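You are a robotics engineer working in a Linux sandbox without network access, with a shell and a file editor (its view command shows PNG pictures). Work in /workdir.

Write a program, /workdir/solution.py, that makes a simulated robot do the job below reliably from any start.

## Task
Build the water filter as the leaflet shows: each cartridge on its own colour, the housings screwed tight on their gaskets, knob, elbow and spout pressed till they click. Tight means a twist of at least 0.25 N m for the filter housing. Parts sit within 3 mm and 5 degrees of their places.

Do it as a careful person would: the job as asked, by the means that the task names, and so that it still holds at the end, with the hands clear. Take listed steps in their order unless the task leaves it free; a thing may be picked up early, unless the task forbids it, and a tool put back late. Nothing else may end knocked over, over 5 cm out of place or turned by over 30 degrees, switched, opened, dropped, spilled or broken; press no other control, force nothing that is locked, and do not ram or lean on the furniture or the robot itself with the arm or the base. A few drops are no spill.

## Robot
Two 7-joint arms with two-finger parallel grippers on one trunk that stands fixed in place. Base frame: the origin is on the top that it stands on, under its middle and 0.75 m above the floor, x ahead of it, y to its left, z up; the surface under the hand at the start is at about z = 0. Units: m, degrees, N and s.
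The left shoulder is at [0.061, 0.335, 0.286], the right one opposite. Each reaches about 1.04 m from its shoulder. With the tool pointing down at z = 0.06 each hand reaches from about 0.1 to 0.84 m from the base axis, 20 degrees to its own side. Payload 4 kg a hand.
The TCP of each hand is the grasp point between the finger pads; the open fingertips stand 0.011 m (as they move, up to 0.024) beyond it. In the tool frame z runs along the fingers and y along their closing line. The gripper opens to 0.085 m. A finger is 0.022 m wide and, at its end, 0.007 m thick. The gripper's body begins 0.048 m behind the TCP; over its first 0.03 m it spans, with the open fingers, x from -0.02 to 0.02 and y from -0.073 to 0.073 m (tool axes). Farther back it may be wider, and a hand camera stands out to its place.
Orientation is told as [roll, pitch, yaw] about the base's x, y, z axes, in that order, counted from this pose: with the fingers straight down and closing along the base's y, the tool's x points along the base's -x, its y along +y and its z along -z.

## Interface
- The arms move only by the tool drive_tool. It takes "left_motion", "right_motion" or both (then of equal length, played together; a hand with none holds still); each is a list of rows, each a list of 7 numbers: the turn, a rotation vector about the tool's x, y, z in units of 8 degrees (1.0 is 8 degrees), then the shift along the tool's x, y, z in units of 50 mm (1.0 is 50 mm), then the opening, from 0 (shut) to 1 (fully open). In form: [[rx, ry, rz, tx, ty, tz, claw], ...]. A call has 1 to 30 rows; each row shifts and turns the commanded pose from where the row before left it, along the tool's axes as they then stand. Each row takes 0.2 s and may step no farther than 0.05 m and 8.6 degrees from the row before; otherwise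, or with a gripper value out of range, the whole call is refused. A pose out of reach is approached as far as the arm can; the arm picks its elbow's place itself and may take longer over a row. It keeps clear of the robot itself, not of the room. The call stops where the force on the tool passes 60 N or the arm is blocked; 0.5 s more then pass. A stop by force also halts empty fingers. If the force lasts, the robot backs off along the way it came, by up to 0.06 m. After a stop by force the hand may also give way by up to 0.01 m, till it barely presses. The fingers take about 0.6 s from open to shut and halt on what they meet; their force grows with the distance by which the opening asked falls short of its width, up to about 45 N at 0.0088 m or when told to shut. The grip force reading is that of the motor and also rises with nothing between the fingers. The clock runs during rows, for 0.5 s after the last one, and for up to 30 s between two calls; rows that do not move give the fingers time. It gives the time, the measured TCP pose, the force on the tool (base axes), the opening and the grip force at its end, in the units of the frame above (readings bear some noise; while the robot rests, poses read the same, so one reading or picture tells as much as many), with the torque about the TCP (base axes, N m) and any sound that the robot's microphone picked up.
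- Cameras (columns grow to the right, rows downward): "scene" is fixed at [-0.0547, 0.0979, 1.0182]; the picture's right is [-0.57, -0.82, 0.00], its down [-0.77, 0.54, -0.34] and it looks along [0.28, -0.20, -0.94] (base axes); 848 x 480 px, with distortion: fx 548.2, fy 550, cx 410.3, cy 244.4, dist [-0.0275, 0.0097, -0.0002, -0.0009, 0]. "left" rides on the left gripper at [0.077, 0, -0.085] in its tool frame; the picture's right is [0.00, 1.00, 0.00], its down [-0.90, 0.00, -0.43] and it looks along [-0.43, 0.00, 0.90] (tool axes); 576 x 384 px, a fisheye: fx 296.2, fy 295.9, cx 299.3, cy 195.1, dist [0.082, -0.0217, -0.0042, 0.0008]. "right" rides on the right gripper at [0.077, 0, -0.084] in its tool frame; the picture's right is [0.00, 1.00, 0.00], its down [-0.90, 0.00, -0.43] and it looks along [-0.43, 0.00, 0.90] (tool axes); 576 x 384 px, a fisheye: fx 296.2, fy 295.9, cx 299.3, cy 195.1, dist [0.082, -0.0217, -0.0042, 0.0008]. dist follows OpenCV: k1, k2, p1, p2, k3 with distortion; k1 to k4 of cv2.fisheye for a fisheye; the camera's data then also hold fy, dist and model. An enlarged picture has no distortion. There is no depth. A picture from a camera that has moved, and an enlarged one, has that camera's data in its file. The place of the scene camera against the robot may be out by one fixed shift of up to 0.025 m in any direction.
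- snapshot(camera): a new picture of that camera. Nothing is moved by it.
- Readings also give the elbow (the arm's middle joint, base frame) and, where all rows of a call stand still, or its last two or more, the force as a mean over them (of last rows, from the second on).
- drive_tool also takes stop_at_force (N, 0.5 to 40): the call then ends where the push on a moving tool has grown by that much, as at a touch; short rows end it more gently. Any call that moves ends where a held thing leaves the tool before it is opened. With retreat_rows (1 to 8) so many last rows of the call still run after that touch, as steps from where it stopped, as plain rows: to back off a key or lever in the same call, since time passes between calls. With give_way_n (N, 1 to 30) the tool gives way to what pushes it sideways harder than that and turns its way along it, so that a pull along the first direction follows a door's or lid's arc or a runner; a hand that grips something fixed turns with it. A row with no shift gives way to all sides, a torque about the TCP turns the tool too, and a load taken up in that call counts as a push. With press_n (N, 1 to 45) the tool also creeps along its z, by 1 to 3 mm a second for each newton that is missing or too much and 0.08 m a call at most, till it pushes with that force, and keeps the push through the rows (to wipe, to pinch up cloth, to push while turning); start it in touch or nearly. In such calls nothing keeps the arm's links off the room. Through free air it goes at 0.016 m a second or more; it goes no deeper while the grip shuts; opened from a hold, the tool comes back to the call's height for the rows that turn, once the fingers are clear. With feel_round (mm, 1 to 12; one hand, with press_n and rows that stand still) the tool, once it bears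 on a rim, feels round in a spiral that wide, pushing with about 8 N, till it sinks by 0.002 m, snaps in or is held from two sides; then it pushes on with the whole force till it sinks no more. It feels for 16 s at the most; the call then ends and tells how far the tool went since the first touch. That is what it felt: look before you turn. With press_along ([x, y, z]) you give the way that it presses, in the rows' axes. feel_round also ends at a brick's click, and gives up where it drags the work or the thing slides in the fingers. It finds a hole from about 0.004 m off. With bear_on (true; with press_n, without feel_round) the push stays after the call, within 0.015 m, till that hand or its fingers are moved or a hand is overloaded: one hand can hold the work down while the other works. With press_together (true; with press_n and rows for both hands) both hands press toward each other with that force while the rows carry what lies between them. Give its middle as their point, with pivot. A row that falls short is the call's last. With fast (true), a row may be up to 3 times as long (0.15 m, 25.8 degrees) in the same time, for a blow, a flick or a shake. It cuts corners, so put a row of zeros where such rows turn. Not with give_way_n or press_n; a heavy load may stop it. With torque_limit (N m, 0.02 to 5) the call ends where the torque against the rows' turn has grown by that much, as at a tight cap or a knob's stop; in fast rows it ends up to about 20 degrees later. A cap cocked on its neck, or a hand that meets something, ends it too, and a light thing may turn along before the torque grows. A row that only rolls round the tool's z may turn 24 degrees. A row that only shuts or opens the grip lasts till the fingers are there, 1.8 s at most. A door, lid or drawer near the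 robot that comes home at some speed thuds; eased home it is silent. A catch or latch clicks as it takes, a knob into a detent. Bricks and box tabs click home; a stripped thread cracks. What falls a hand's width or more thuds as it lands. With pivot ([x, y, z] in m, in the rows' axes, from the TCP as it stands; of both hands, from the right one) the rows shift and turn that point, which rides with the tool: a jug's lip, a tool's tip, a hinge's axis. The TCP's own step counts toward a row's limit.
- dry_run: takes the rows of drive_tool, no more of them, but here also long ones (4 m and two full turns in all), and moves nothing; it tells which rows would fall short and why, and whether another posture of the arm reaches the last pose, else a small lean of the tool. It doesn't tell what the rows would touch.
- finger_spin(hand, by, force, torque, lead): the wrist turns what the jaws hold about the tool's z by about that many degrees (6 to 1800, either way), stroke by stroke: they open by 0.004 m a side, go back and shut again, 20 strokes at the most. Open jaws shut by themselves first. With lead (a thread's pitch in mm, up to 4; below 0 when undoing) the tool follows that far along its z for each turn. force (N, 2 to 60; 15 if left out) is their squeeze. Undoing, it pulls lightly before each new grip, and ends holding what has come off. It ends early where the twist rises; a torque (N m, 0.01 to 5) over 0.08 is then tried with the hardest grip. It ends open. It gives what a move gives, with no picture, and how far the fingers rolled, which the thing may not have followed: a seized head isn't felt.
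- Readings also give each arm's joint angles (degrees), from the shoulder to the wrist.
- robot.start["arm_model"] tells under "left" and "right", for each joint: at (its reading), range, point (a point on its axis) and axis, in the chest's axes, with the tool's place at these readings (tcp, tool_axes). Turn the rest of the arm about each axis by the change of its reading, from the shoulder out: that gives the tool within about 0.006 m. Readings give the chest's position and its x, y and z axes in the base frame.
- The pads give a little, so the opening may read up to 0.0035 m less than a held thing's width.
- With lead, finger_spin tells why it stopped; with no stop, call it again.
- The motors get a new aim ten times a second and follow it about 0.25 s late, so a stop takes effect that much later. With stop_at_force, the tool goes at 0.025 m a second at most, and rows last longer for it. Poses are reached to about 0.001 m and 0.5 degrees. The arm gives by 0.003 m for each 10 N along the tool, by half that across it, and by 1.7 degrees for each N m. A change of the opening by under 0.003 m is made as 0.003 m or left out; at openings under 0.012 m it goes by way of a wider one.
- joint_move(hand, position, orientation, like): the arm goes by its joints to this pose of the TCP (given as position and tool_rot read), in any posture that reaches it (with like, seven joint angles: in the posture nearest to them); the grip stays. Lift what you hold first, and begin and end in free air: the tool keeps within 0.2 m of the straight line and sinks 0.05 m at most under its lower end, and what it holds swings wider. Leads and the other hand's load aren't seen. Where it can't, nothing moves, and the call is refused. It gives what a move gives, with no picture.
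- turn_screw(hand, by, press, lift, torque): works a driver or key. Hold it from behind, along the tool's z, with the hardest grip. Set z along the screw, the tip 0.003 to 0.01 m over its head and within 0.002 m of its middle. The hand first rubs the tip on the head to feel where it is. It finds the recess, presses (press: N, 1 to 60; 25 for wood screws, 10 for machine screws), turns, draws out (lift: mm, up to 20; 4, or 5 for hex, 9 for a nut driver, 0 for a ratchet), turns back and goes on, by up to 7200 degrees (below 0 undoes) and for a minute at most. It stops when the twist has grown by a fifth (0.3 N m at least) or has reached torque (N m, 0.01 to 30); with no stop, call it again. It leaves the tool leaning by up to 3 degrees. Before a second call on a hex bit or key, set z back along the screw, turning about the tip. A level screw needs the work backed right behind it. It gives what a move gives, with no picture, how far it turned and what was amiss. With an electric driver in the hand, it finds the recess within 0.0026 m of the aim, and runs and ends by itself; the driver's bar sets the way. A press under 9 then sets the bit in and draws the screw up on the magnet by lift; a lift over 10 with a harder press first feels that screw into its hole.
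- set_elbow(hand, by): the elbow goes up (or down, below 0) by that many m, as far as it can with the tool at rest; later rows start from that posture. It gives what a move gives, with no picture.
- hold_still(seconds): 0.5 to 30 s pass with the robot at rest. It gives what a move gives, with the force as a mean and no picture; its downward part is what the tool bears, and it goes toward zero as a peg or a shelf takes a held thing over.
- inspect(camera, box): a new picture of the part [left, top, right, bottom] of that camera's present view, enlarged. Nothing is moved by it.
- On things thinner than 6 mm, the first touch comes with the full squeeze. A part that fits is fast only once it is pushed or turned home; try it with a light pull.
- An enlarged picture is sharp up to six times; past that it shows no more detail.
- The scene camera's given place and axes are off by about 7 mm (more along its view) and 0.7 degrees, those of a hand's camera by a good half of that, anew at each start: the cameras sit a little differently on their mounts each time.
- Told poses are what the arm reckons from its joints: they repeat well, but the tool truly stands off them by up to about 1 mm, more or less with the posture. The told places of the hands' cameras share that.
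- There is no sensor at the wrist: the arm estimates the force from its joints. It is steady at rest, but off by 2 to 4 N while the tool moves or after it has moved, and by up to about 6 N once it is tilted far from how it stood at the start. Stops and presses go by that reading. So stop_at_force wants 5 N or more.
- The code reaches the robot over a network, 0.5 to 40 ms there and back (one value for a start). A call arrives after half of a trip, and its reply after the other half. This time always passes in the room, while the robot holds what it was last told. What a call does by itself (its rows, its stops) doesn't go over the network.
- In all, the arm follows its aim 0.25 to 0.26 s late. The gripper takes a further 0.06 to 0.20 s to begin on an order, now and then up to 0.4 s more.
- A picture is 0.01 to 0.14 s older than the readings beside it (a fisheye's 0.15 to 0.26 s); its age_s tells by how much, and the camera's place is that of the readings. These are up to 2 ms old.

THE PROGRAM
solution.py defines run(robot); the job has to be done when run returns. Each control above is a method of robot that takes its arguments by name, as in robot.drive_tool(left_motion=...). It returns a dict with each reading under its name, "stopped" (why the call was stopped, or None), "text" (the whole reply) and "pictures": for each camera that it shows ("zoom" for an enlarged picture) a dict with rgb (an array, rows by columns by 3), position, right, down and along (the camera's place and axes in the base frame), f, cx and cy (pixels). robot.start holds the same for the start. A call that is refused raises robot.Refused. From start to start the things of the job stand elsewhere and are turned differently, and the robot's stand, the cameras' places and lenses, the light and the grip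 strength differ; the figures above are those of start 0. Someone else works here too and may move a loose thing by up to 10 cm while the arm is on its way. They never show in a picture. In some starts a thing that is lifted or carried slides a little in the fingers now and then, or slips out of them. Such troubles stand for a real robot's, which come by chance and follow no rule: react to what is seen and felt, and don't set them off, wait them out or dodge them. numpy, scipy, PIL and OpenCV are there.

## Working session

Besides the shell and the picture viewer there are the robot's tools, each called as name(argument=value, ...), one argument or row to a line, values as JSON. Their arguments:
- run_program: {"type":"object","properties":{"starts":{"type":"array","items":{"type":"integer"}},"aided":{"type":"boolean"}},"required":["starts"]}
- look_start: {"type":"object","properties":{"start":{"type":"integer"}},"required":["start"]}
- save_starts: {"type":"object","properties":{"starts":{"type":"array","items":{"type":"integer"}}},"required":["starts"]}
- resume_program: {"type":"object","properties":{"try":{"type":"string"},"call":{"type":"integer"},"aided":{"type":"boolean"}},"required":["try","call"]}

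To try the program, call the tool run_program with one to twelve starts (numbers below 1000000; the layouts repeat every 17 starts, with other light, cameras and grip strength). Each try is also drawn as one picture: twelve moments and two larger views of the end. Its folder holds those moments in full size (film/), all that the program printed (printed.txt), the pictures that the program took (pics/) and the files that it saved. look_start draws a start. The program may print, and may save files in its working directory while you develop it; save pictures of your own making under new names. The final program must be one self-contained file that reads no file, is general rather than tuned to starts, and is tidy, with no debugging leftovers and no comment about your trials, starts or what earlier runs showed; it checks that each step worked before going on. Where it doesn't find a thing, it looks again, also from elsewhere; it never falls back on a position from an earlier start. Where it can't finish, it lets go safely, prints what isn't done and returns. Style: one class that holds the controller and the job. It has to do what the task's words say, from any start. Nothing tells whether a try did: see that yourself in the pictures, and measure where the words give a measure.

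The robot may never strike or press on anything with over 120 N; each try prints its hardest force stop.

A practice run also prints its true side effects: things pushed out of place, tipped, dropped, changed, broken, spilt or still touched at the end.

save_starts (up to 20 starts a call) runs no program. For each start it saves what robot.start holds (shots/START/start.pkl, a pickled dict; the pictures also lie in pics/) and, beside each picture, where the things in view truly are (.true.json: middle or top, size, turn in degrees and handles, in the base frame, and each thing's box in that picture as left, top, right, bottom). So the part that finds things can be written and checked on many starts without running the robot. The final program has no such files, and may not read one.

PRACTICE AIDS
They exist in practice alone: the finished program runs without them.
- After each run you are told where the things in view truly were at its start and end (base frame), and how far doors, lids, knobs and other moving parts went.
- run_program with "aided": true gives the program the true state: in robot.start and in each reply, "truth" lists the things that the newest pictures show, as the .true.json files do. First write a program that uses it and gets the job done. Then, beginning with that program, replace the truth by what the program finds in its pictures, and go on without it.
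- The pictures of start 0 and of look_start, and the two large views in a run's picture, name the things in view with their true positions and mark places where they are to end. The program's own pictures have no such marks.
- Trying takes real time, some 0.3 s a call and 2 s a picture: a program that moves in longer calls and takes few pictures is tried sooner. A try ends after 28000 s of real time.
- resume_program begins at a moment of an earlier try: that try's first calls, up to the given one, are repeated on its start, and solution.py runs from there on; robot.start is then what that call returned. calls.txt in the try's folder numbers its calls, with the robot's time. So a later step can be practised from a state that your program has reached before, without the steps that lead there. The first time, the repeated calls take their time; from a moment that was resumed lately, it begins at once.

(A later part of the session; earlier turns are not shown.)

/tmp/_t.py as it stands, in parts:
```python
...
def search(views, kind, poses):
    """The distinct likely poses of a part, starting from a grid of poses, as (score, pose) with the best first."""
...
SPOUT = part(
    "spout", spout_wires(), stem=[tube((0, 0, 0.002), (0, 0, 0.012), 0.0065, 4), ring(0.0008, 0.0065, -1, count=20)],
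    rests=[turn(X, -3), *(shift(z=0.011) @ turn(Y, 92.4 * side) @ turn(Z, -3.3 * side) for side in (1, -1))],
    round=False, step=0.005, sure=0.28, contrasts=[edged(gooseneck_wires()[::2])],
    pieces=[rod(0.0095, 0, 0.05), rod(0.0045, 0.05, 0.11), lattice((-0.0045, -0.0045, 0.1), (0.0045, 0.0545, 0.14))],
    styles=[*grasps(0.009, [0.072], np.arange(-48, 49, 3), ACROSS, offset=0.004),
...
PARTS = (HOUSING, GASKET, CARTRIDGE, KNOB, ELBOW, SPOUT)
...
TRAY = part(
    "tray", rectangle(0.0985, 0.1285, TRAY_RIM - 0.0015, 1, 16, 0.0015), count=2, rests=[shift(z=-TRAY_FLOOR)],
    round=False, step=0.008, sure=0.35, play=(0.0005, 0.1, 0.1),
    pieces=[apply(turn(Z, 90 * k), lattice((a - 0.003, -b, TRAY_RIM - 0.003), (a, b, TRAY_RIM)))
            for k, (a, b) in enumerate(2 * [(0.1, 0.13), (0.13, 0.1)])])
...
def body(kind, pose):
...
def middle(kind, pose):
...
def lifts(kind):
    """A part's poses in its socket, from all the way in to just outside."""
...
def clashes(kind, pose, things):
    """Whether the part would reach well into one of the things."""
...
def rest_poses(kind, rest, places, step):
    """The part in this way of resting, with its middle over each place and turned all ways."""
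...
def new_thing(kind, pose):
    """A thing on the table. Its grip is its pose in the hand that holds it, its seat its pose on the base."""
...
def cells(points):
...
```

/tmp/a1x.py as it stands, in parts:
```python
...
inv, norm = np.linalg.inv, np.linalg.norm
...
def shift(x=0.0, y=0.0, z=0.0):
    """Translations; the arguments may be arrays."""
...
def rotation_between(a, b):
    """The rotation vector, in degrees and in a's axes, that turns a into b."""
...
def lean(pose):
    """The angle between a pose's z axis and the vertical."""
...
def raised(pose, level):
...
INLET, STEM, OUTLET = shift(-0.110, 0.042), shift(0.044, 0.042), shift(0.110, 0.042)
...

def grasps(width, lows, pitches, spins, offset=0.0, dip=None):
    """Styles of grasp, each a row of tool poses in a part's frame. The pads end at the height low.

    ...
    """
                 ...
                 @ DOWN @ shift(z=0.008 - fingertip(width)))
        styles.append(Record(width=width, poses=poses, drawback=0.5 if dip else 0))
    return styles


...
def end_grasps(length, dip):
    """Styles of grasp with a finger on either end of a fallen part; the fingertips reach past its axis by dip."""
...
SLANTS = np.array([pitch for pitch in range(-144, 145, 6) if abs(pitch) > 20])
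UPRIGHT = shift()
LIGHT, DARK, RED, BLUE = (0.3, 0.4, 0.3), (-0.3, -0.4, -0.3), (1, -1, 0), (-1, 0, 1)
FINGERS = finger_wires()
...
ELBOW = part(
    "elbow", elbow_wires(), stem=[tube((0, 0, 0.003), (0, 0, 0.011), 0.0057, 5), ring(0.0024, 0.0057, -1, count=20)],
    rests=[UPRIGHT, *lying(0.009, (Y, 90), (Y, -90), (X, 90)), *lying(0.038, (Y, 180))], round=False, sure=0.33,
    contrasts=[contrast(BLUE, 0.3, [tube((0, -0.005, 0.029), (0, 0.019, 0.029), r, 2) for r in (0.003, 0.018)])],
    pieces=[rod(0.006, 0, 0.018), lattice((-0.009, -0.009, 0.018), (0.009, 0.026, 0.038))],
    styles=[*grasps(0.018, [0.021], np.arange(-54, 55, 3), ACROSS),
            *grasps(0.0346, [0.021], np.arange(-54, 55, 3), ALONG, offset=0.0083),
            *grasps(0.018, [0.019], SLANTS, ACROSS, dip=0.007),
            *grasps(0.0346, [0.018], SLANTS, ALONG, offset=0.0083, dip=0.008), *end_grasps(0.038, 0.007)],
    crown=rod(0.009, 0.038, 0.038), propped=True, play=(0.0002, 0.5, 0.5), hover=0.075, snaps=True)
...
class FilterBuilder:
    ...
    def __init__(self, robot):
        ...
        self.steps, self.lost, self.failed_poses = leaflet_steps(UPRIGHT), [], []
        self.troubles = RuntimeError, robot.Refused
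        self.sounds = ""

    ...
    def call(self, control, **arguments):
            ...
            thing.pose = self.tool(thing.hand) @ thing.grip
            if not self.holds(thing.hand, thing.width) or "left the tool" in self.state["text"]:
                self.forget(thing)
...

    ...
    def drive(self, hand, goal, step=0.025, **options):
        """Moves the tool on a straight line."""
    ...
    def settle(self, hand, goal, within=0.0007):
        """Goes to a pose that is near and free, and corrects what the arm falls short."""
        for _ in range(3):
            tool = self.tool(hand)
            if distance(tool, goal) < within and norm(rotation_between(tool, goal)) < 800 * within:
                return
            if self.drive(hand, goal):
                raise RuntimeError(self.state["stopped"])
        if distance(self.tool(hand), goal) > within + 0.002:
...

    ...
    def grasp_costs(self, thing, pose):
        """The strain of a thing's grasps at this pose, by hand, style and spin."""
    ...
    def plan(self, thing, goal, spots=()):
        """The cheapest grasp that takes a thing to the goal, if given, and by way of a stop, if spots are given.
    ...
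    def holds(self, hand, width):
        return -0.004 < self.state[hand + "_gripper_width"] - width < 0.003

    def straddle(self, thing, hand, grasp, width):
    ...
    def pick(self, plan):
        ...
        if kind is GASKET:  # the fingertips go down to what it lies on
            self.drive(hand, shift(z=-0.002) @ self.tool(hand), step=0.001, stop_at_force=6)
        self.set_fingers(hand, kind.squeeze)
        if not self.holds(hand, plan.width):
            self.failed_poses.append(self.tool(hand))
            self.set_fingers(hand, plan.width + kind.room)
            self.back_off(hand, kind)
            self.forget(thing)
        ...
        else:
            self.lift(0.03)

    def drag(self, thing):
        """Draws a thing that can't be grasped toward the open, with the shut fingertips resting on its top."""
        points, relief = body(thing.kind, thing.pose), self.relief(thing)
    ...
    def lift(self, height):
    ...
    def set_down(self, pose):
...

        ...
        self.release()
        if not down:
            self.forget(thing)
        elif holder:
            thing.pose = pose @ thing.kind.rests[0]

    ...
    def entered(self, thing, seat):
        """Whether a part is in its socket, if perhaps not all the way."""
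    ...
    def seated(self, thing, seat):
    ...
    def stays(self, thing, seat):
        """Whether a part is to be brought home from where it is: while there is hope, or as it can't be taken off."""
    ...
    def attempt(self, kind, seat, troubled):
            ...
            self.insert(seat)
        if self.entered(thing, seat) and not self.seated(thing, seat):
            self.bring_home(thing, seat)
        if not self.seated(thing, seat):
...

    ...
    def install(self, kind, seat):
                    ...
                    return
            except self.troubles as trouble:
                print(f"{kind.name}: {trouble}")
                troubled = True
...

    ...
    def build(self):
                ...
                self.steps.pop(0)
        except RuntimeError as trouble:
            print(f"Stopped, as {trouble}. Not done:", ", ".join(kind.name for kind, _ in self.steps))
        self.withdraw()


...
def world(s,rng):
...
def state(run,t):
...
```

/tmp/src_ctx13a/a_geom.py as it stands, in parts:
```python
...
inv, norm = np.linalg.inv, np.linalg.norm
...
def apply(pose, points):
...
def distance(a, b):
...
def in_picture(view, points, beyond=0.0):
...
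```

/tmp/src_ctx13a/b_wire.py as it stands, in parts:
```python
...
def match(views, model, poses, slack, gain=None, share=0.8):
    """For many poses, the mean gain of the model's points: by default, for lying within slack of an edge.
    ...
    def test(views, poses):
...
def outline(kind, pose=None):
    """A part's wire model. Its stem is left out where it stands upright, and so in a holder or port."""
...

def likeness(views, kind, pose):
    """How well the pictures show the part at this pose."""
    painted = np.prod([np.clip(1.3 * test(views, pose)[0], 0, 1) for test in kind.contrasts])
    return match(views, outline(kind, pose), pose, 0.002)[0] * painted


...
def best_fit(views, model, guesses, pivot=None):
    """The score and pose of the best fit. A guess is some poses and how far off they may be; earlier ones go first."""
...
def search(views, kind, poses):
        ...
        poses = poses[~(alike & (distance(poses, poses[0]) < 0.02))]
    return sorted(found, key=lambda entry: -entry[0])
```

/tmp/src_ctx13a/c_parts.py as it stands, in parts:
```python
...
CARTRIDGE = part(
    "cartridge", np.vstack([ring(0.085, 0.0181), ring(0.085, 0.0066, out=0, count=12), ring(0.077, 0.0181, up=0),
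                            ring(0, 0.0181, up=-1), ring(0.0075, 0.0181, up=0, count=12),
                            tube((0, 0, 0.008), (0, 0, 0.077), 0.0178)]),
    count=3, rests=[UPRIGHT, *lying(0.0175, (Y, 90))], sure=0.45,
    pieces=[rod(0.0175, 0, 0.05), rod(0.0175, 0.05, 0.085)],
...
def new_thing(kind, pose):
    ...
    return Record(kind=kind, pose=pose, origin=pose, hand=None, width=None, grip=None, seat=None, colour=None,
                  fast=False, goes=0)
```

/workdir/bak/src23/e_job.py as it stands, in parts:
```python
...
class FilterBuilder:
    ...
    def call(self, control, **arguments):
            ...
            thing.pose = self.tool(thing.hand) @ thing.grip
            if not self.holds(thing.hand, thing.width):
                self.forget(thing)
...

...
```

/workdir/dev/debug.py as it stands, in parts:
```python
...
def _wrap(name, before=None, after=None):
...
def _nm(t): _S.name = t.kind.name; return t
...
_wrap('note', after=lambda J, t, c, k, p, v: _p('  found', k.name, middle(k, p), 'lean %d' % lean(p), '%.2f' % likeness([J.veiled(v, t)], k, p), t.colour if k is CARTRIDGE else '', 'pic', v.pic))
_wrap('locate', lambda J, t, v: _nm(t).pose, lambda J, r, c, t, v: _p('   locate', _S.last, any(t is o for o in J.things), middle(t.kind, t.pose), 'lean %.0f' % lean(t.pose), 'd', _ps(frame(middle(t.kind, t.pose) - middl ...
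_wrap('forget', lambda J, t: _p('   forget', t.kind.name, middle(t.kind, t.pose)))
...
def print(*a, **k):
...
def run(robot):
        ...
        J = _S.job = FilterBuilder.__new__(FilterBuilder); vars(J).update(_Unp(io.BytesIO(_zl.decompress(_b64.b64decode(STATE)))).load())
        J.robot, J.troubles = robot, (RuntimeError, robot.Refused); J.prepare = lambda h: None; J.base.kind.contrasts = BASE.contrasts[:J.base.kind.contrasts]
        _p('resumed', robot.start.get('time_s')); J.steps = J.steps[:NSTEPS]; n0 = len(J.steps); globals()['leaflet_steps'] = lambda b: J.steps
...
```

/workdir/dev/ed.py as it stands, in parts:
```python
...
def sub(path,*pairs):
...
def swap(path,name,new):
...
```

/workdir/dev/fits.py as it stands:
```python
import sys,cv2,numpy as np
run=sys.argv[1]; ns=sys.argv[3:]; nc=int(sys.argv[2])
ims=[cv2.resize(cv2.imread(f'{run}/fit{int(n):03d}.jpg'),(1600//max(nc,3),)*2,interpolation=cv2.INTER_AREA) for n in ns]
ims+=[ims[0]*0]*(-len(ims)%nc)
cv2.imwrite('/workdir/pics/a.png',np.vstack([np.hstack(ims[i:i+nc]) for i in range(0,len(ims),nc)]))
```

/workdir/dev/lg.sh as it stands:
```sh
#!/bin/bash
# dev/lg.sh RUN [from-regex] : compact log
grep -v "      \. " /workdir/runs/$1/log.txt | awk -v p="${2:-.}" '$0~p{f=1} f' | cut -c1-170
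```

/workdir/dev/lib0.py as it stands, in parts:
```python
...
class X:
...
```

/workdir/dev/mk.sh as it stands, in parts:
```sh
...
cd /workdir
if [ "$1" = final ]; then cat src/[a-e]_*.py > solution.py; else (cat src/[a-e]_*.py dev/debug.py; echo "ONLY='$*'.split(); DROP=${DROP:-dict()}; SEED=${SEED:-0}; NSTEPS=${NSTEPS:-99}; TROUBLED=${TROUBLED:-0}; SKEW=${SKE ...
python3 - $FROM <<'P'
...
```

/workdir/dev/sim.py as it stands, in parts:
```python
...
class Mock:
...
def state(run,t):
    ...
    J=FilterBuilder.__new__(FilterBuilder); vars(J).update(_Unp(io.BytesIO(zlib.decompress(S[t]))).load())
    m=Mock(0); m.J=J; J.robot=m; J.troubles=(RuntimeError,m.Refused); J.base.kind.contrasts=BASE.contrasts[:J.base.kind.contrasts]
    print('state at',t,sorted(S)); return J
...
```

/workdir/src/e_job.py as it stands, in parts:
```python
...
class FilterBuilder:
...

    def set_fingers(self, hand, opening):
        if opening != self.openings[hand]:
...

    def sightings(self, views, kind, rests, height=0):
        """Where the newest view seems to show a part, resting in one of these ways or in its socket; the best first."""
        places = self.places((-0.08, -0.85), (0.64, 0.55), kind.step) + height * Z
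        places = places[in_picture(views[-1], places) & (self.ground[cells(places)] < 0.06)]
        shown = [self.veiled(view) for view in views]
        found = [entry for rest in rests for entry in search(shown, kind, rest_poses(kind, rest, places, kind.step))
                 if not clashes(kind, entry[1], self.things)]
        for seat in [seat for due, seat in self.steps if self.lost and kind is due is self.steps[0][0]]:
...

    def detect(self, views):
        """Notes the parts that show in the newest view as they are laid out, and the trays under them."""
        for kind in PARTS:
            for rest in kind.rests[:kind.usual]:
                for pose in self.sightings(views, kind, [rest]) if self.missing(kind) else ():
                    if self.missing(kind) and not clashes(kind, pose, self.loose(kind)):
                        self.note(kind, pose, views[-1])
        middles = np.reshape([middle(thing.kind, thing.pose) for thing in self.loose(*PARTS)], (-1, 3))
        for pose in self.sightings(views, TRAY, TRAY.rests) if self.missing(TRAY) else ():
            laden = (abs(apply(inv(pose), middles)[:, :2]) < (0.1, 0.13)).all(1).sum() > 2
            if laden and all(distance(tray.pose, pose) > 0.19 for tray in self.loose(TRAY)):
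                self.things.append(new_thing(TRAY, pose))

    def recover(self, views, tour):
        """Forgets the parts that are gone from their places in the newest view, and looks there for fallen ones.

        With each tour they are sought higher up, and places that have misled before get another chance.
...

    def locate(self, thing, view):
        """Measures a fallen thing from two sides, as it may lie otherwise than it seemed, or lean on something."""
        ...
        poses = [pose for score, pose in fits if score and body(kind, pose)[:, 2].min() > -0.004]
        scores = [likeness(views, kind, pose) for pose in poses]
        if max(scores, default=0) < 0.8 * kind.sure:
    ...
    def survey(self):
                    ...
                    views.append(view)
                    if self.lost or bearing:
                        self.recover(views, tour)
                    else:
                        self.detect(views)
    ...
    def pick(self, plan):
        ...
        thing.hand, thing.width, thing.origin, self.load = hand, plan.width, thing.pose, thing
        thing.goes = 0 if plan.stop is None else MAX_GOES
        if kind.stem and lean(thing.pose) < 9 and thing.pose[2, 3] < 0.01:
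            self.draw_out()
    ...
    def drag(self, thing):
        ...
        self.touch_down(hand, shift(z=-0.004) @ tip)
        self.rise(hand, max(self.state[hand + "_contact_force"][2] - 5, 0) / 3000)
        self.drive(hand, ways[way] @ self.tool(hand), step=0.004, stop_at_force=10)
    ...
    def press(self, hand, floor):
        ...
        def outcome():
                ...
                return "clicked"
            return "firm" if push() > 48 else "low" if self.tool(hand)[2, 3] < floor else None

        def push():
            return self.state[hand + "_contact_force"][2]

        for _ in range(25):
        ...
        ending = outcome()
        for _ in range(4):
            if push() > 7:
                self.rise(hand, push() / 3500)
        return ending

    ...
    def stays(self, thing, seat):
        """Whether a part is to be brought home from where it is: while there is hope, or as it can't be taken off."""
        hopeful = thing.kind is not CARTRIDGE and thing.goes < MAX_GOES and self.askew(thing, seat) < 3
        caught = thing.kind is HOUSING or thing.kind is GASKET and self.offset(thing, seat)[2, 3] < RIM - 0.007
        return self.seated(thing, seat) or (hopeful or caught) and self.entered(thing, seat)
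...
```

```bash
cd /workdir; sed -n 358,440p runs/040_start98/log.txt | grep -v " j [lr] " | cut -c1-230 | head -70; sed -n 138,150p runs/040_start98/log.txt | cut -c1-230
```

```text
 560.1 INSTALL gasket
 560.1   plan gasket right cost 2.1 tilt 8 w 0.006 [0.3215 0.2252 0.0104] lean 8 
 562.6       . d r 2 [382.3, -139.6, 120.1] F [-1.4, 0.3, -0.5] T -0.16 w 0.0507 q [2, -84] 
 570.0       . d r 3 [345.4, 221.8, 57.6] F [0.4, 0.2, 0.2] T 0.01 w 0.0507 q [-1, 25] 
 571.5       . d r 3 [344.9, 222.5, 58.4] F [1.5, 1.1, -0.2] T -0.03 w 0.0129 q [-1, 24] 
 572.5    follow gasket #62 0.68 True d (-0.1 -0.5 -1.2|0.2 0.1 0.0)
 573.9       . d r 1 [345.5, 221.0, 56.4] F [-0.3, 1.0, 0.8] T -0.04 w 0.0129 q [-1, 24] 
 574.6       . d r 1 [343.8, 220.9, 56.7] F [-0.8, 1.2, 0.2] T -0.05 w 0.0129 q [-1, 24] 
 575.4       . d r 1 [344.5, 222.0, 56.9] F [-0.1, 0.3, -1.0] T -0.02 w 0.0129 q [-1, 24] 
 575.4       . settled (0.5 -0.1 0.0|0.2 0.3 0.4)
 577.3       . d r 5 [344.3, 221.6, 37.6] F [-1.4, -0.4, 2.2] T 0.07 w 0.0129 q [-1, 24] 8 row 5 (right hand): touch
 578.0       . d r 1 [344.4, 221.8, 37.5] F [-0.1, -0.7, 5.6] T 0.14 w 0.0129 q [-1, 24] 8 
 579.1    follow gasket #63 0.70 True d (-0.4 -0.3 -0.4|0.1 0.1 0.0)
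 580.8       . d r 1 [344.6, 221.6, 37.5] F [-2.5, -2.2, 11.6] T -0.02 w 0.0129 q [-2, 24] 
 581.5       . d r 1 [344.6, 221.6, 37.4] F [-3.6, -4.6, 17.9] T 0.03 w 0.0132 q [-2, 24] 
 582.2       . d r 1 [344.5, 221.6, 37.3] F [-3.1, -5.2, 21.4] T -0.02 w 0.0132 q [-1, 24] 
 582.2 !! gasket: the right hand falls short
 582.2   find_base
 583.7       . d r 3 [343.7, 219.5, 85.9] F [-0.3, 0.5, -1.0] T 0.0 w 0.0129 q [-2, 24] 
 584.7       . d r 2 [344.4, 221.9, 119.6] F [-1.6, 1.2, -0.2] T -0.07 w 0.0129 q [-2, 24] 
 598.8    follow base #64 0.72 True d (0.7 0.3 0.1|0.0 -0.0 -0.1)
 598.8   plan gasket right cost 2.5 tilt 8 w 0.006 [0.3211 0.2245 0.0088] lean 8 
 614.5       . d r 2 [342.4, 229.5, 57.2] F [0.5, 0.9, -0.1] T 0.05 w 0.0129 q [0, 45] 
 615.5    follow gasket #65 0.68 True d (0.1 -0.0 0.0|-0.0 -0.1 -0.0)
 617.3       . d r 1 [342.7, 230.0, 57.1] F [0.8, 0.7, -1.1] T 0.09 w 0.0129 q [0, 45] 
 617.3       . settled (0.3 0.1 -0.1|0.2 0.0 0.1)
 618.8       . d r 5 [343.6, 230.0, 37.4] F [-1.4, -0.1, 4.8] T 0.08 w 0.0129 q [0, 44] 8 
 619.9    follow gasket #66 0.70 True d (0.2 -0.1 -0.2|0.0 -0.0 -0.0)
 621.6       . d r 1 [343.7, 230.0, 37.3] F [0.0, -1.6, 8.6] T 0.03 w 0.0129 q [0, 45] 
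 622.3       . d r 1 [343.7, 230.0, 37.3] F [0.2, -1.5, 11.3] T 0.06 w 0.0129 q [0, 45] 
 623.1       . d r 1 [343.6, 230.0, 37.2] F [0.1, -3.9, 15.8] T 0.09 w 0.0129 q [0, 45] 
 623.1 !! gasket: the right hand falls short
 623.1   find_base
 624.5       . d r 3 [341.2, 229.0, 89.6] F [0.5, 1.6, -0.8] T -0.11 w 0.0129 q [-1, 44] 
 638.6    follow base #67 0.73 True d (-0.0 -0.6 0.1|0.0 -0.0 0.0)
 638.6   plan gasket right cost 2.6 tilt 8 w 0.006 [0.3214 0.2244 0.0086] lean 8 
 655.6       . d r 1 [338.3, 237.0, 56.3] F [0.1, 0.6, 0.2] T 0.02 w 0.0129 q [1, 65] 
 656.6    follow gasket #68 0.67 True d (-0.1 -0.0 0.2|-0.0 0.0 -0.0)
 658.3       . d r 1 [338.7, 237.5, 56.6] F [-0.7, 0.8, -0.2] T -0.03 w 0.0129 q [1, 65] 
 658.3       . settled (0.1 0.3 0.3|-0.1 0.1 0.0)
 659.8       . d r 5 [338.7, 237.1, 37.3] F [-1.4, 0.0, 4.0] T 0.12 w 0.0132 q [1, 65] 8 
 660.9    follow gasket #69 0.70 True d (0.1 -0.2 0.0|0.1 0.1 0.0)
 662.6       . d r 1 [338.7, 237.1, 37.3] F [-2.0, -1.1, 7.0] T 0.13 w 0.0132 q [1, 65] 
 663.4       . d r 1 [338.8, 237.4, 37.2] F [-2.4, -1.1, 10.7] T 0.09 w 0.0132 q [1, 65] 
 664.1       . d r 1 [338.6, 237.0, 37.3] F [-1.6, -1.8, 12.5] T 0.11 w 0.0132 q [1, 65] 
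 664.1       . settled (0.1 0.2 -1.9|-0.4 0.1 0.0)
 665.2       . d r 3 [338.7, 237.0, 37.3] F [-2.2, -3.3, 16.8] T 0.09 w 0.0132 q [1, 65] 6 
 666.5       . d r 3 [339.6, 239.1, 36.2] F [-1.2, -1.1, 12.9] T 0.11 w 0.0036 q [1, 65] 
 667.6       . d r 7 [338.7, 236.6, 41.8] F [-1.2, 1.3, 0.0] T -0.08 w 0.0025 q [1, 65] 20 row 4 (right hand): the held thing left the tool; the commanded pose is now the measured one
 667.6    forget gasket [0.3219 0.2226 0.016 ]
 669.1       . d r 3 [338.6, 236.5, 41.6] F [-1.2, 1.5, 0.3] T -0.04 w 0.0137 q [1, 65] 
 669.1 !! gasket: it slipped out of the fingers
 669.1   find_base
 670.4       . d r 2 [338.7, 236.7, 80.2] F [0.5, 1.5, -1.2] T 0.12 w 0.0137 q [1, 65] 
 684.6    follow base #70 0.73 True d (0.3 0.2 0.1|0.0 -0.0 0.0)
 689.8    follow tray #71 0.67 True d (2.6 3.5 0.1|0.0 0.0 0.2)
 689.8    forget cartridge [0.2463 0.2399 0.0421]
 689.8    forget cartridge [0.2463 0.1547 0.0432]
 689.8   found gasket [0.3235 0.2265 0.004 ] lean 0 0.76  pic 70
 251.7       . j r 0 [363.1, 135.8, 139.7] F [-0.1, 0.4, 0.0] T 0.03 w 0.0395 q [-1, -17] 
 253.1       . d r 4 [363.5, 135.3, 51.8] F [-0.6, 0.3, 0.2] T 0.0 w 0.0395 q [-1, -18] 
 254.4       . d r 3 [363.1, 134.4, 51.7] F [-0.7, -0.2, 0.3] T 0.02 w 0.0129 q [-1, -18] 
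 255.4    follow gasket #19 0.66 True d (-1.5 -0.5 1.6|-0.2 -0.1 0.0)
 257.0       . d r 1 [362.7, 135.9, 54.2] F [0.1, 1.5, -1.4] T 0.0 w 0.0129 q [-1, -18] 
 257.7       . d r 1 [361.3, 134.7, 52.7] F [1.1, 0.6, 0.3] T 0.03 w 0.0129 q [-1, -17] 
 258.5       . d r 1 [362.2, 134.4, 52.7] F [-0.7, 0.4, -1.0] T 0.09 w 0.0129 q [-1, -18] 
 258.5       . settled (-0.0 0.7 0.5|-0.1 0.2 0.1)
 259.8       . d r 4 [361.7, 134.9, 35.9] F [0.1, 0.5, 2.1] T 0.15 w 0.0129 q [-1, -18] 8 
 260.8    follow gasket #20 0.71 True d (0.1 0.1 0.6|0.0 -0.0 0.0)
 260.8       . settled (-0.5 -0.0 -0.2|-0.3 -0.3 0.1)
 262.8       . d r 3 [361.5, 134.7, 35.8] F [-0.9, -1.2, 5.4] T 0.17 w 0.0129 q [-1, -18] 6 
 264.2       . d r 3 [361.1, 135.8, 35.5] F [-1.3, 1.1, 3.4] T 0.08 w 0.0064 q [-1, -18] 
```

```bash
cd /workdir; python3 - <<'P'
import glob,re
import numpy as np
F=[];G=[];H=[]
for f in sorted(glob.glob('runs/03[5-9]*/log.txt')+glob.glob('runs/040*/log.txt')):
    L=open(f).read().split('\n')
    for i,l in enumerate(L):
        m=re.search(r'\. d \w [23] \[(.*?)\] F \[(.*?)\] T \S+ w 0\.01[23]\d* q \[.*?\] 6',l)
        if m: F.append((float(m.group(2).split(',')[2]),'touch' in l,f[5:-8],any('left the tool' in x for x in L[i+1:i+3])))
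        if 'left the tool' in l and not any('DROP' in x for x in L[i-2:i]): G.append((f[5:-8],l[:150]))
print(len(F),np.percentile([x[0] for x in F],[0,5,25,50,75,95,99,100]),np.mean([x[1] for x in F]))
print(sorted(F)[-14:]); print([x for x in F if x[3]])
for g in G: print(*g)
P
```

```text
98 [-1.2   -0.315  2.1    4.45   6.1   10.78  16.836 18.   ] 0.2653061224489796
[(7.3, False, '040_start97', False), (7.7, False, '037_start93', True), (7.7, False, '040_start106', False), (8.1, False, '040_start104', False), (8.2, False, '040_start106', False), (8.5, False, '040_start108', False), (8.7, False, '040_start103', False), (10.2, False, '040_start103', False), (10.6, False, '040_start98', False), (11.8, False, '040_start98', False), (14.0, False, '040_start100', False), (14.0, False, '040_start98', False), (16.8, False, '040_start98', True), (18.0, False, '040_start100', False)]
[(7.7, False, '037_start93', True), (7.3, False, '040_start106', True), (5.4, False, '040_start98', True), (16.8, False, '040_start98', True)]
036_start76 1082.5       . d r 9 [440.5, -573.3, 198.4] F [0.5, 1.5, -0.9] T -0.18 w 0.0108 q [-1, -96] row 6 (right hand): the held thing left the tool; the comm
037_start87  350.4       . d l 3 [313.5, 169.2, 120.1] F [3.2, 0.7, -2.9] T 0.2 w 0.0041 q [1, -71] row 3 (left hand): the held thing left the tool; the commanded
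037_start87  411.6       . j l 0 [314.1, -106.6, 272.6] F [-2.1, -1.6, -1.5] T 0.06 w 0.0041 q [-3, 71] stopped (left hand): the held thing left the tool; the com
037_start93  341.3       . d l 7 [298.4, 165.8, 64.2] F [0.0, -1.7, 1.4] T -0.02 w 0.0021 q [2, -64] 20 row 7 (left hand): the held thing left the tool; the comma
037_start93  394.4       . j l 0 [327.4, 106.7, 123.8] F [0.5, 0.4, 0.4] T 0.11 w 0.0029 q [2, -43] stopped (left hand): the held thing left the tool; the command
037_start93  437.3       . j l 0 [335.6, 1.1, 143.8] F [-0.7, -1.6, 1.1] T 0.12 w 0.004 q [0, 57] stopped (left hand): the held thing left the tool; the commanded
037_start95  150.2       . d r 4 [437.4, -48.6, 130.7] F [-0.9, -0.6, 0.6] T 0.17 w 0.0 q [-1, 32] row 4 (right hand): the held thing left the tool; the commanded
040_start105  465.4       . j l 0 [358.6, 111.0, 142.1] F [0.1, 0.1, 0.7] T 0.17 w 0.0041 q [2, -16] stopped (left hand): the held thing left the tool; the command
040_start106  924.9       . d l 3 [325.7, 33.8, 35.3] F [-1.2, 0.6, 3.6] T -0.1 w 0.0035 q [-1, 71] row 3 (left hand): the held thing left the tool; the commanded 
040_start98  265.7       . d r 7 [362.2, 135.4, 58.8] F [-0.8, 0.9, -0.9] T -0.04 w 0.0031 q [-1, -18] 20 row 6 (right hand): the held thing left the tool; the co
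040_start98  417.8       . d l 3 [351.4, 213.4, 119.2] F [1.9, 2.1, -1.3] T 0.01 w 0.0031 q [2, -30] row 3 (left hand): the held thing left the tool; the commande
040_start98  667.6       . d r 7 [338.7, 236.6, 41.8] F [-1.2, 1.3, 0.0] T -0.08 w 0.0025 q [1, 65] 20 row 4 (right hand): the held thing left the tool; the comma
040_start99  320.2       . d l 2 [272.9, 53.8, 99.9] F [-1.1, -0.9, -1.0] T -0.3 w 0.0024 q [-2, 66] row 2 (left hand): the held thing left the tool; the commande
```

```bash
cd /workdir; rm -rf /tmp/src_ctx14a; cp -r src /tmp/src_ctx14a; cat dev/ed.py; python3 - <<'P'
import sys; sys.path.insert(0,'/workdir/dev')
from ed import *
E='src/e_job.py'
sub('src/b_wire.py',
'''def likeness(views, kind, pose):
    """How well the pictures show the part at this pose."""
    painted = np.prod([np.clip(1.3 * test(views, pose)[0], 0, 1) for test in kind.contrasts])
    return match(views, outline(kind, pose), pose, 0.002)[0] * painted
''','''def likeness(views, kind, pose, strictness=1):
    """How well the pictures show the part at this pose: its edges, and as strictly as asked its colours."""
    painted = np.prod([np.clip(1.3 * test(views, pose)[0], 0, 1) for test in kind.contrasts])
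    return match(views, outline(kind, pose), pose, 0.002)[0] * painted ** strictness


def ranked(found):
    return sorted(found, key=lambda entry: -entry[0])
''',
'''    return sorted(found, key=lambda entry: -entry[0])
'''+'\0','') if 0 else None
s=open('src/b_wire.py').read()
s=s.replace('''def likeness(views, kind, pose):
    """How well the pictures show the part at this pose."""
    painted = np.prod([np.clip(1.3 * test(views, pose)[0], 0, 1) for test in kind.contrasts])
    return match(views, outline(kind, pose), pose, 0.002)[0] * painted
''','''def likeness(views, kind, pose, strictness=1):
    """How well the pictures show the part at this pose: its edges, and as strictly as asked its colours."""
    painted = np.prod([np.clip(1.3 * test(views, pose)[0], 0, 1) for test in kind.contrasts])
    return match(views, outline(kind, pose), pose, 0.002)[0] * painted ** strictness
''')
s=s.replace('''    return sorted(found, key=lambda entry: -entry[0])
''','''    return ranked(found)


def ranked(found):
    return sorted(found, key=lambda entry: -entry[0])


def leaning(views, kind, pose, strictness):
    """The score and pose of a fallen part: as given, or leaning on something if it shows clearly better so."""
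    score, tilted = best_fit(views, outline(kind, pose), [(pose, (0.004, 0.004, 0.003, 25, 25, 10))])
    ways = [(0, pose), (0.03, tilted)] if score else [(0, pose)]
    return ranked((likeness(views, kind, way, strictness) - handicap, way) for handicap, way in ways)[0]
''')
open('src/b_wire.py','w').write(s)

swap(E,'sightings','''    def sightings(self, views, kind, rests, height=0):
        """Scores and poses for where the newest view seems to show a part, resting in one of these ways."""
        places = self.places((-0.08, -0.85), (0.64, 0.55), kind.step) + height * Z
        places = places[in_picture(views[-1], places) & (self.ground[cells(places)] < 0.06)]
        shown = [self.veiled(view) for view in views]
        return ranked(chain(*(search(shown, kind, rest_poses(kind, rest, places, kind.step)) for rest in rests)))
''')
swap(E,'detect','''    def detect(self, views):
        """Notes the parts that show in the newest view as they are laid out, and the trays under them."""
        for kind in PARTS:
            slender = kind is SPOUT  # it takes two views, and all of it in one of them
            for rest in kind.rests[:kind.usual] if len(views) > slender else ():
                for score, pose in self.sightings(views, kind, [rest]) if self.missing(kind) else ():
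                    shows = not slender or any(in_picture(view, body(kind, pose)).all() for view in views)
                    if shows and score > kind.sure and self.missing(kind) and not clashes(kind, pose, self.things):
                        self.note(kind, pose, views[-1])
        middles = np.reshape([middle(thing.kind, thing.pose) for thing in self.loose(*PARTS)], (-1, 3))
        for score, pose in self.sightings(views, TRAY, TRAY.rests) if self.missing(TRAY) else ():
            laden = (abs(apply(inv(pose), middles)[:, :2]) < (0.1, 0.13)).all(1).sum() > 2
            apart = all(distance(tray.pose, pose) > 0.19 for tray in self.loose(TRAY))
            if score > TRAY.sure and laden and apart and not clashes(TRAY, pose, self.things):
                self.things.append(new_thing(TRAY, pose))
''')
swap(E,'recover','''    def review(self, view):
        """Measures the trays afresh, and forgets the parts that are gone from their places in a view."""
        for tray in self.loose(TRAY):
            if in_picture(view, tray.pose[:3, 3], -0.2):
                self.follow(tray, view)
        for thing in self.loose(*PARTS):
            shown, kind, pose = [self.veiled(view, thing)], thing.kind, thing.pose
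            in_sight = match(shown, kind.wires, pose, 0, lambda view, points: 1)[0] > 0.9
            if in_sight and likeness(shown, kind, pose) < 0.12 and likeness(shown, kind, pose, 0) < 0.35:
                self.forget(thing)

    def recover(self, views, tour):
        """Looks for fallen parts in the newest view, also in their sockets.

        With each tour they are sought higher up, and odd colours and places that have misled before count for less.
        """
        def doubt(kind, pose):
            errors = sum(thing.kind is kind and distance(thing.pose, pose) < 0.012 for thing in self.lost)
            return 0.05 * max(errors - 1, 0) * strictness

        strictness = 1 / (1 + tour)
        for kind in filter(self.missing, PARTS):
            shown, found = [self.veiled(view) for view in views], self.sightings(views, kind, kind.rests, 0.012 * tour)
            found = [leaning(shown, kind, pose, strictness) for score, pose in found[:6] if score > 0.4 * kind.sure]
            found = [(score, pose) for score, pose in found if not clashes(kind, pose, self.things)]
            for seat in [seat for due, seat in self.steps if kind is due is self.steps[0][0]]:
                found += search(shown, kind, self.base.pose @ seat @ lifts(kind))[:1]
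            for score, pose in ranked((score - doubt(kind, pose), pose) for score, pose in found):
                if score > kind.sure and self.missing(kind) and not clashes(kind, pose, self.loose(kind)):
                    self.locate(self.note(kind, pose, views[-1]), views[-1], strictness)
''')
sub(E,'def locate(self, thing, view):','def locate(self, thing, view, strictness):',
'scores = [likeness(views, kind, pose) for pose in poses]','scores = [likeness(views, kind, pose, strictness) for pose in poses]',
'''                    if self.lost or bearing:
                        self.recover(views, tour)''','''                    if self.lost or bearing:
                        self.review(view)
                        self.recover(views, tour)''',
# push / ease
'''    def set_fingers(self, hand, opening):''','''    def push(self, hand):
        return self.state[hand + "_contact_force"][2]

    def ease(self, hand, limit):
        """Takes the push off a hand that bears down with more than a limit."""
        for _ in range(4):
            if self.push(hand) > limit:
                self.rise(hand, (self.push(hand) - limit + 7) / 3500)

    def set_fingers(self, hand, opening):''',
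'''            return "firm" if push() > 48 else "low" if self.tool(hand)[2, 3] < floor else None

        def push():
            return self.state[hand + "_contact_force"][2]
''','''            return "firm" if self.push(hand) > 48 else "low" if self.tool(hand)[2, 3] < floor else None
''',
'''        for _ in range(4):
            if push() > 7:
                self.rise(hand, push() / 3500)
''','''        self.ease(hand, 7)
''',
'''max(self.state[hand + "_contact_force"][2] - 5, 0)''','max(self.push(hand) - 5, 0)',
)
sub('dev/debug.py',"_wrap('locate', lambda J, t, v: _nm(t).pose, lambda J, r, c, t, v:","_wrap('locate', lambda J, t, *a: _nm(t).pose, lambda J, r, c, t, *a:")
P
head -25 src/a_geom.py
```

```text
import re,sys
def sub(path,*pairs):
    s=open(path).read()
    for a,b in zip(pairs[::2],pairs[1::2]):
        assert s.count(a)==1,(s.count(a),a)
        s=s.replace(a,b)
    open(path,'w').write(s)
def swap(path,name,new):
    s=open(path).read(); m=re.search(r'^( *)def %s\(.*?(?=^\1def |^ *# ------|^def |^[A-Z]|\Z)'%name,s,re.S|re.M); assert m,name
    tail=re.search(r'\n+\Z',m.group(0)).group(0)
    open(path,'w').write(s[:m.start()]+(new.strip('\n')+tail if new else '')+s[m.end():])
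"""Builds the water filter of the leaflet with two arms and their hand cameras.

Things are found by matching wire models to the edges in enlarged pictures. Each grasp is planned
for reach and clearance at both ends, and each part is measured in the fingers before it is fitted.
Poses are 4 x 4 matrices, lengths are in m and angles in degrees.
"""
from contextlib import suppress
from itertools import permutations, product
from types import SimpleNamespace as Record

import cv2
import numpy as np
from scipy.spatial import cKDTree
from scipy.spatial.transform import Rotation

inv, norm = np.linalg.inv, np.linalg.norm
X, Y, Z = np.eye(3)
HANDS = ("left", "right")


# ---------------------------------------------------------------- geometry

def shift(x=0.0, y=0.0, z=0.0):
    """Translations; the arguments may be arrays."""
    xyz = np.stack(np.broadcast_arrays(x, y, z), -1)
```

```bash
cd /workdir; python3 - <<'P'
import sys; sys.path.insert(0,'/workdir/dev')
from ed import *
E='src/e_job.py'
sub('src/a_geom.py','from itertools import permutations, product','from itertools import chain, permutations, product')
sub(E,
'''        """Goes to a pose that is near and free, and corrects what the arm falls short."""
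        for _ in range(3):
            tool = self.tool(hand)
            if distance(tool, goal) < within and norm(rotation_between(tool, goal)) < 800 * within:
                return
            if self.drive(hand, goal):
''','''        """Goes to a pose that is near and corrects what the arm falls short, but no deeper once it bears down."""
        for _ in range(3):
            tool = self.tool(hand)
            aim = raised(goal, tool[2, 3]) if self.push(hand) > 9 else goal
            if distance(tool, aim) < within and norm(rotation_between(tool, aim)) < 800 * within:
                break
            if self.drive(hand, aim):
''',
'''step=0.001, stop_at_force=6)
        self.set_fingers(hand, kind.squeeze)
        if not self.holds(hand, plan.width):
            self.failed_poses.append(self.tool(hand))
''','''step=0.001, stop_at_force=6)
            self.ease(hand, 9)
        self.failed_poses.append(self.tool(hand))  # until the thing is up
        self.set_fingers(hand, kind.squeeze)
        if not self.holds(hand, plan.width):
''',
'''        else:
            self.lift(0.03)
''','''        else:
            self.lift(0.03)
        self.failed_poses.pop()
''',
'''        return -0.004 < self.state[hand + "_gripper_width"] - width < 0.003
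''','''        slack = self.state[hand + "_gripper_width"] - width
        return -0.004 < slack < 0.003 and "left the tool" not in self.state["text"]
''',
'''            if not self.holds(thing.hand, thing.width) or "left the tool" in self.state["text"]:''','''            if not self.holds(thing.hand, thing.width):''',
'''        if not down:
            self.forget(thing)
        elif holder:''','''        if not (down and shows):
            self.forget(thing)
        elif holder:''',
'''        if self.entered(thing, seat) and not self.seated(thing, seat):
            self.bring_home''','''        if self.stays(thing, seat) and not self.seated(thing, seat):
            self.bring_home''',
'self.troubles = RuntimeError, robot.Refused','self.troubles = RuntimeError, ValueError, robot.Refused',
'''        except RuntimeError as trouble:
            print(f"Stopped''','''        except self.troubles as trouble:
            print(f"Stopped''')
sub('src/c_parts.py',
'def grasps(width, lows, pitches, spins, offset=0.0, dip=None):','def grasps(width, lows, pitches, spins, offset=0.0, dip=None, drawback=0):',
'drawback=0.5 if dip else 0))','drawback=drawback + 0.5 * bool(dip)))',
"ALONG, offset=0.0083),\n","ALONG, offset=0.0083, drawback=DRAW),\n",
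"ALONG, offset=0.0083, dip=0.008), *end_grasps(0.038, 0.007)],","ALONG, offset=0.0083, dip=0.008, drawback=DRAW),\n            *end_grasps(0.038, 0.007)],",
"UPRIGHT = shift()","UPRIGHT = shift()\nimport os; DRAW=float(os.environ.get('DRAW',0))")
P
cat > /tmp/a1.py <<'P'
for s in range(17):
    rng=np.random.default_rng(s); J=world(s,rng); t=J.loose(ELBOW)[0]; goal=J.base.pose@INLET@shift(z=ELBOW.home)
    take=J.grasp_costs(t,t.pose); put=J.grasp_costs(t,goal).min(-1,keepdims=True); c=take+put
    print(s,'lean %d'%lean(t.pose),*['w%.4f %.1f'%(w,c[:,ELBOW.widths==w].min()) for w in sorted(set(ELBOW.widths))],'| take only',*['%.1f'%take[:,ELBOW.widths==w].min() for w in sorted(set(ELBOW.widths))])
P
cat dev/sim.py /tmp/a1.py > /tmp/a1x.py; dev/r.sh /tmp/a1x.py
```

```text
0 lean 0 w0.0180 2.4 w0.0346 28.5 w0.0380 inf | take only 0.7 0.9 inf
1 lean 0 w0.0180 9.7 w0.0346 26.1 w0.0380 inf | take only 7.5 0.9 inf
2 lean 0 w0.0180 2.6 w0.0346 2.0 w0.0380 inf | take only 1.3 1.5 inf
3 lean 0 w0.0180 3.4 w0.0346 1.8 w0.0380 inf | take only 0.6 0.9 inf
4 lean 0 w0.0180 2.9 w0.0346 inf w0.0380 inf | take only 0.6 0.9 inf
5 lean 0 w0.0180 2.8 w0.0346 32.0 w0.0380 inf | take only 1.0 0.8 inf
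6 lean 0 w0.0180 3.6 w0.0346 31.1 w0.0380 inf | take only 2.5 30.1 inf
7 lean 0 w0.0180 2.0 w0.0346 1.3 w0.0380 inf | take only 0.7 0.7 inf
8 lean 0 w0.0180 2.8 w0.0346 1.8 w0.0380 inf | take only 1.4 1.4 inf
9 lean 0 w0.0180 2.2 w0.0346 1.8 w0.0380 inf | take only 2.0 0.9 inf
10 lean 0 w0.0180 2.1 w0.0346 2.0 w0.0380 inf | take only 0.7 1.5 inf
11 lean 0 w0.0180 6.9 w0.0346 inf w0.0380 inf | take only 1.5 0.9 inf
12 lean 0 w0.0180 3.1 w0.0346 inf w0.0380 inf | take only 0.7 1.3 inf
13 lean 0 w0.0180 2.1 w0.0346 2.0 w0.0380 inf | take only 0.8 0.9 inf
14 lean 0 w0.0180 10.7 w0.0346 inf w0.0380 inf | take only 1.3 0.8 inf
15 lean 0 w0.0180 4.5 w0.0346 1.8 w0.0380 inf | take only 2.5 0.9 inf
16 lean 0 w0.0180 1.0 w0.0346 5.8 w0.0380 inf | take only 0.7 0.9 inf
```

```bash
cd /workdir; python3 - <<'P'
import sys; sys.path.insert(0,'/workdir/dev')
from ed import *
E='src/e_job.py'
s=open('src/c_parts.py').read().replace("\nimport os; DRAW=float(os.environ.get('DRAW',0))","").replace('drawback=DRAW','drawback=4').replace('fast=False, goes=0)','fast=False, picks=0, goes=0)')
open('src/c_parts.py','w').write(s)
sub(E,'''        thing.goes = 0 if plan.stop is None else MAX_GOES
''','''        thing.picks, thing.goes = thing.picks + 1, 0 if plan.stop is None else MAX_GOES
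''','''        hopeful = thing.kind is not CARTRIDGE and thing.goes < MAX_GOES and self.askew(thing, seat) < 3
''','''        straight = self.askew(thing, seat) < 3 + thing.picks // 2
        hopeful = thing.kind is not CARTRIDGE and thing.goes < MAX_GOES and straight
''')
sub('dev/debug.py',"J.robot, J.troubles = robot, (RuntimeError, robot.Refused);","[vars(t).setdefault('picks', 0) for t in J.things + J.lost]; J.robot, J.troubles = robot, (RuntimeError, robot.Refused);")
sub('dev/sim.py',"m=Mock(0); m.J=J;","[vars(t).setdefault('picks', 0) for t in J.things + J.lost]; m=Mock(0); m.J=J;")
P
for r in runs/03[5-7]* runs/040*; do awk -v r=$r '/INSTALL/{k=$3} /examine/{e=$0} /push_home/{print r,k,e}' $r/log.txt; done | cut -c1-150 | head -40; dev/lg.sh 040_start103 "INSTALL housing" | head -40
```

```text
runs/037_start94 knob  259.9    examine #18 0.80 (0.2 0.3 44.2|-0.2 2.7 -166.0) lean 1.9 False
runs/040_start105 elbow  191.2    examine #10 0.64 (-0.8 -0.6 30.9|-0.8 0.5 -4.7) lean 0.9 False
runs/040_start108 elbow  248.1    examine #13 0.54 (-0.5 -1.2 31.5|-1.6 0.7 -1.6) lean 1.7 False
1286.1 INSTALL housing
1286.1   plan housing right cost 1.0 tilt 24 w 0.055 [ 0.2025 -0.4196  0.053 ] lean 0 
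1300.4    follow housing #119 0.53 True d (-0.5 1.1 0.3|-0.1 -0.2 0.0)
1306.4    follow housing #120 0.38 True d (-0.2 0.1 0.3|0.1 -0.0 0.0)
1310.0   insert
1317.6    load #121 0.44 True d (-0.0 -0.0 -0.0|-0.0 -0.2 0.0)
1317.6    follow base #122 0.62 True d (0.9 -0.4 0.1|0.0 -0.0 0.1)
1321.0 ** DROP housing [ 0.2862 -0.1812  0.1846]
1322.3    forget housing [ 0.2862 -0.1812  0.1847]
1322.3 !! housing: it slipped out of the fingers
1322.3   find_base
1337.8    follow base #123 0.65 True d (-0.5 -0.1 0.0|-0.0 0.0 0.0)
1340.8   found housing [ 0.2866 -0.1808  0.0908] lean 0 0.40  pic 120
1352.6    locate #126 0.23 True [ 0.2866 -0.1809  0.092 ] lean 0 d (-0.0 -0.1 1.2|-0.1 0.1 0.0)
1352.6   screw
1360.6    follow housing #127 0.56 True d (-0.4 -0.1 -0.9|-0.3 -0.1 -0.0)
1365.0    follow housing #128 0.46 True d (-0.1 0.2 0.0|0.0 0.0 -0.0)
1496.4    follow base #129 0.70 True d (-0.3 0.8 -0.1|-0.0 0.0 -0.1)
1496.4    examine #130 0.55 (0.4 0.1 32.8|0.2 -0.1 0.0) lean 0.3 True
1496.4 INSTALL housing
1521.7    bare spots [[0.45, -0.53, 0.0], [0.42, -0.33, 0.0], [0.43, -0.43, 0.0], [0.47, 0.19, 0.0], [0.42, 0.29, 0.0], [0.39, -0.02, 0.0], [0.3, -0.07, 0.0]]
1521.7   plan housing right cost 8.7 tilt 29 w 0.055 [ 0.0916 -0.4761  0.0282] lean 90 via (350.0 -70.0 28.0|-127.3 0.0 127.3)
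1535.1    follow housing #131 0.39 True d (-0.6 1.2 -0.7|0.3 0.1 0.3)
1540.1    follow housing #132 0.26 True d (0.4 0.4 -0.0|-0.2 -0.1 -0.4)
1544.5   set_down
1555.1    load #133 0.29 True d (0.0 -0.2 0.0|-0.0 -0.2 -0.1)
1564.5   plan housing left cost 4.2 tilt 25 w 0.055 [ 0.301  -0.0697  0.0274] lean 89 
1583.7    follow housing #134 0.69 True d (0.9 -2.8 0.2|-0.0 -0.4 0.1)
1590.1    follow housing #135 0.69 True d (0.0 -0.1 0.0|-0.0 -0.0 0.0)
1594.4   insert
1606.8    load #136 0.52 True d (-0.4 -0.2 0.7|0.1 -0.5 -0.2)
1606.8    follow base #137 0.80 True d (0.6 -1.1 0.1|-0.0 -0.0 -0.1)
1608.9 ** DROP housing [ 0.3699 -0.1521  0.184 ]
1610.2    forget housing [ 0.3698 -0.1521  0.184 ]
1610.2 !! housing: it slipped out of the fingers
1610.2   find_base
1618.7    follow base #138 0.69 True d (-0.1 0.4 0.0|-0.0 -0.0 0.0)
1629.1   found housing [0.3788 0.1186 0.0318] lean 89 0.15  pic 137
1643.2    forget housing [0.3788 0.1186 0.0318]
1643.2    locate #141 0.00 False [0.3788 0.1186 0.0318] lean 90 d (0.0 0.0 0.0|0.0 0.0 0.0)
```

```bash
cd /workdir; dev/lg.sh 040_start103 "1618.7" | head -40; python3 dev/fits.py runs/040_start103 3 139 140 141
```

```text
1618.7    follow base #138 0.69 True d (-0.1 0.4 0.0|-0.0 -0.0 0.0)
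1629.1   found housing [0.3788 0.1186 0.0318] lean 89 0.15  pic 137
1643.2    forget housing [0.3788 0.1186 0.0318]
1643.2    locate #141 0.00 False [0.3788 0.1186 0.0318] lean 90 d (0.0 0.0 0.0|0.0 0.0 0.0)
1648.0    follow tray #142 0.63 True d (0.0 -0.3 0.1|0.0 -0.0 -0.0)
1665.7    follow tray #143 0.65 True d (3.5 1.1 0.0|0.0 -0.0 -0.0)
1689.8    follow tray #144 0.64 True d (0.2 1.2 -0.1|0.0 0.0 0.0)
1715.2    follow tray #145 0.64 True d (-3.6 -0.8 0.0|-0.0 0.0 0.1)
1784.9    follow tray #146 0.62 True d (-0.1 -0.7 -0.0|-0.0 0.0 0.0)
1803.1    follow tray #147 0.70 True d (0.0 1.5 -0.0|0.0 0.0 -0.1)
1821.8    follow tray #148 0.62 True d (1.2 0.3 -0.2|-0.0 0.0 0.0)
1832.3    follow tray #149 0.66 True d (-1.1 0.5 0.0|0.0 0.0 -0.0)
1851.9    follow tray #150 0.65 True d (4.0 -0.5 -0.0|0.0 -0.0 -0.0)
1861.9    follow tray #151 0.64 True d (-4.4 -0.0 0.1|-0.0 0.0 0.1)
1872.6    follow tray #152 0.66 True d (4.4 0.1 -0.1|-0.0 -0.0 -0.1)
1944.0    follow tray #153 0.62 True d (-0.8 -1.3 0.0|0.0 -0.0 0.0)
1961.5    follow tray #154 0.68 True d (-3.2 -0.4 -0.1|0.0 0.0 0.0)
1989.4    follow tray #155 0.64 True d (0.5 0.5 -0.1|0.0 0.0 -0.0)
2017.5    follow tray #156 0.66 True d (-1.3 -0.8 -0.0|-0.0 -0.0 -0.0)
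2063.7 !! housing: not found: housing
2063.7   find_base
2081.6    follow base #157 0.70 True d (0.2 0.0 0.0|-0.0 0.0 0.1)
2086.0    follow tray #158 0.66 True d (0.6 0.2 -0.1|-0.0 -0.0 0.0)
2102.5    follow tray #159 0.62 True d (-0.6 0.1 0.0|0.0 0.0 0.0)
2113.4    follow tray #160 0.65 True d (-0.0 -0.9 0.1|0.0 -0.0 0.0)
2153.1    follow tray #161 0.66 True d (1.2 0.5 0.1|0.0 0.0 -0.1)
2172.0    follow tray #162 0.65 True d (-0.6 -0.1 -0.1|-0.0 -0.0 0.0)
2207.4 !! FAILED 
2212.5 INSTALL housing
2212.5 Traceback (most recent call last):
  File "solution.py", line 1871, in run
    try: J.build()
         ~~~~~~~^^
  File "solution.py", line 1739, in build
    self.install(*self.steps[0])
    ~~~~~~~~~~~~^^^^^^^^^^^^^^^^
  File "solution.py", line 1865, in install
    try: inst(k, s)
         ~~~~^^^^^^
  File "solution.py", line 1772, in g
```

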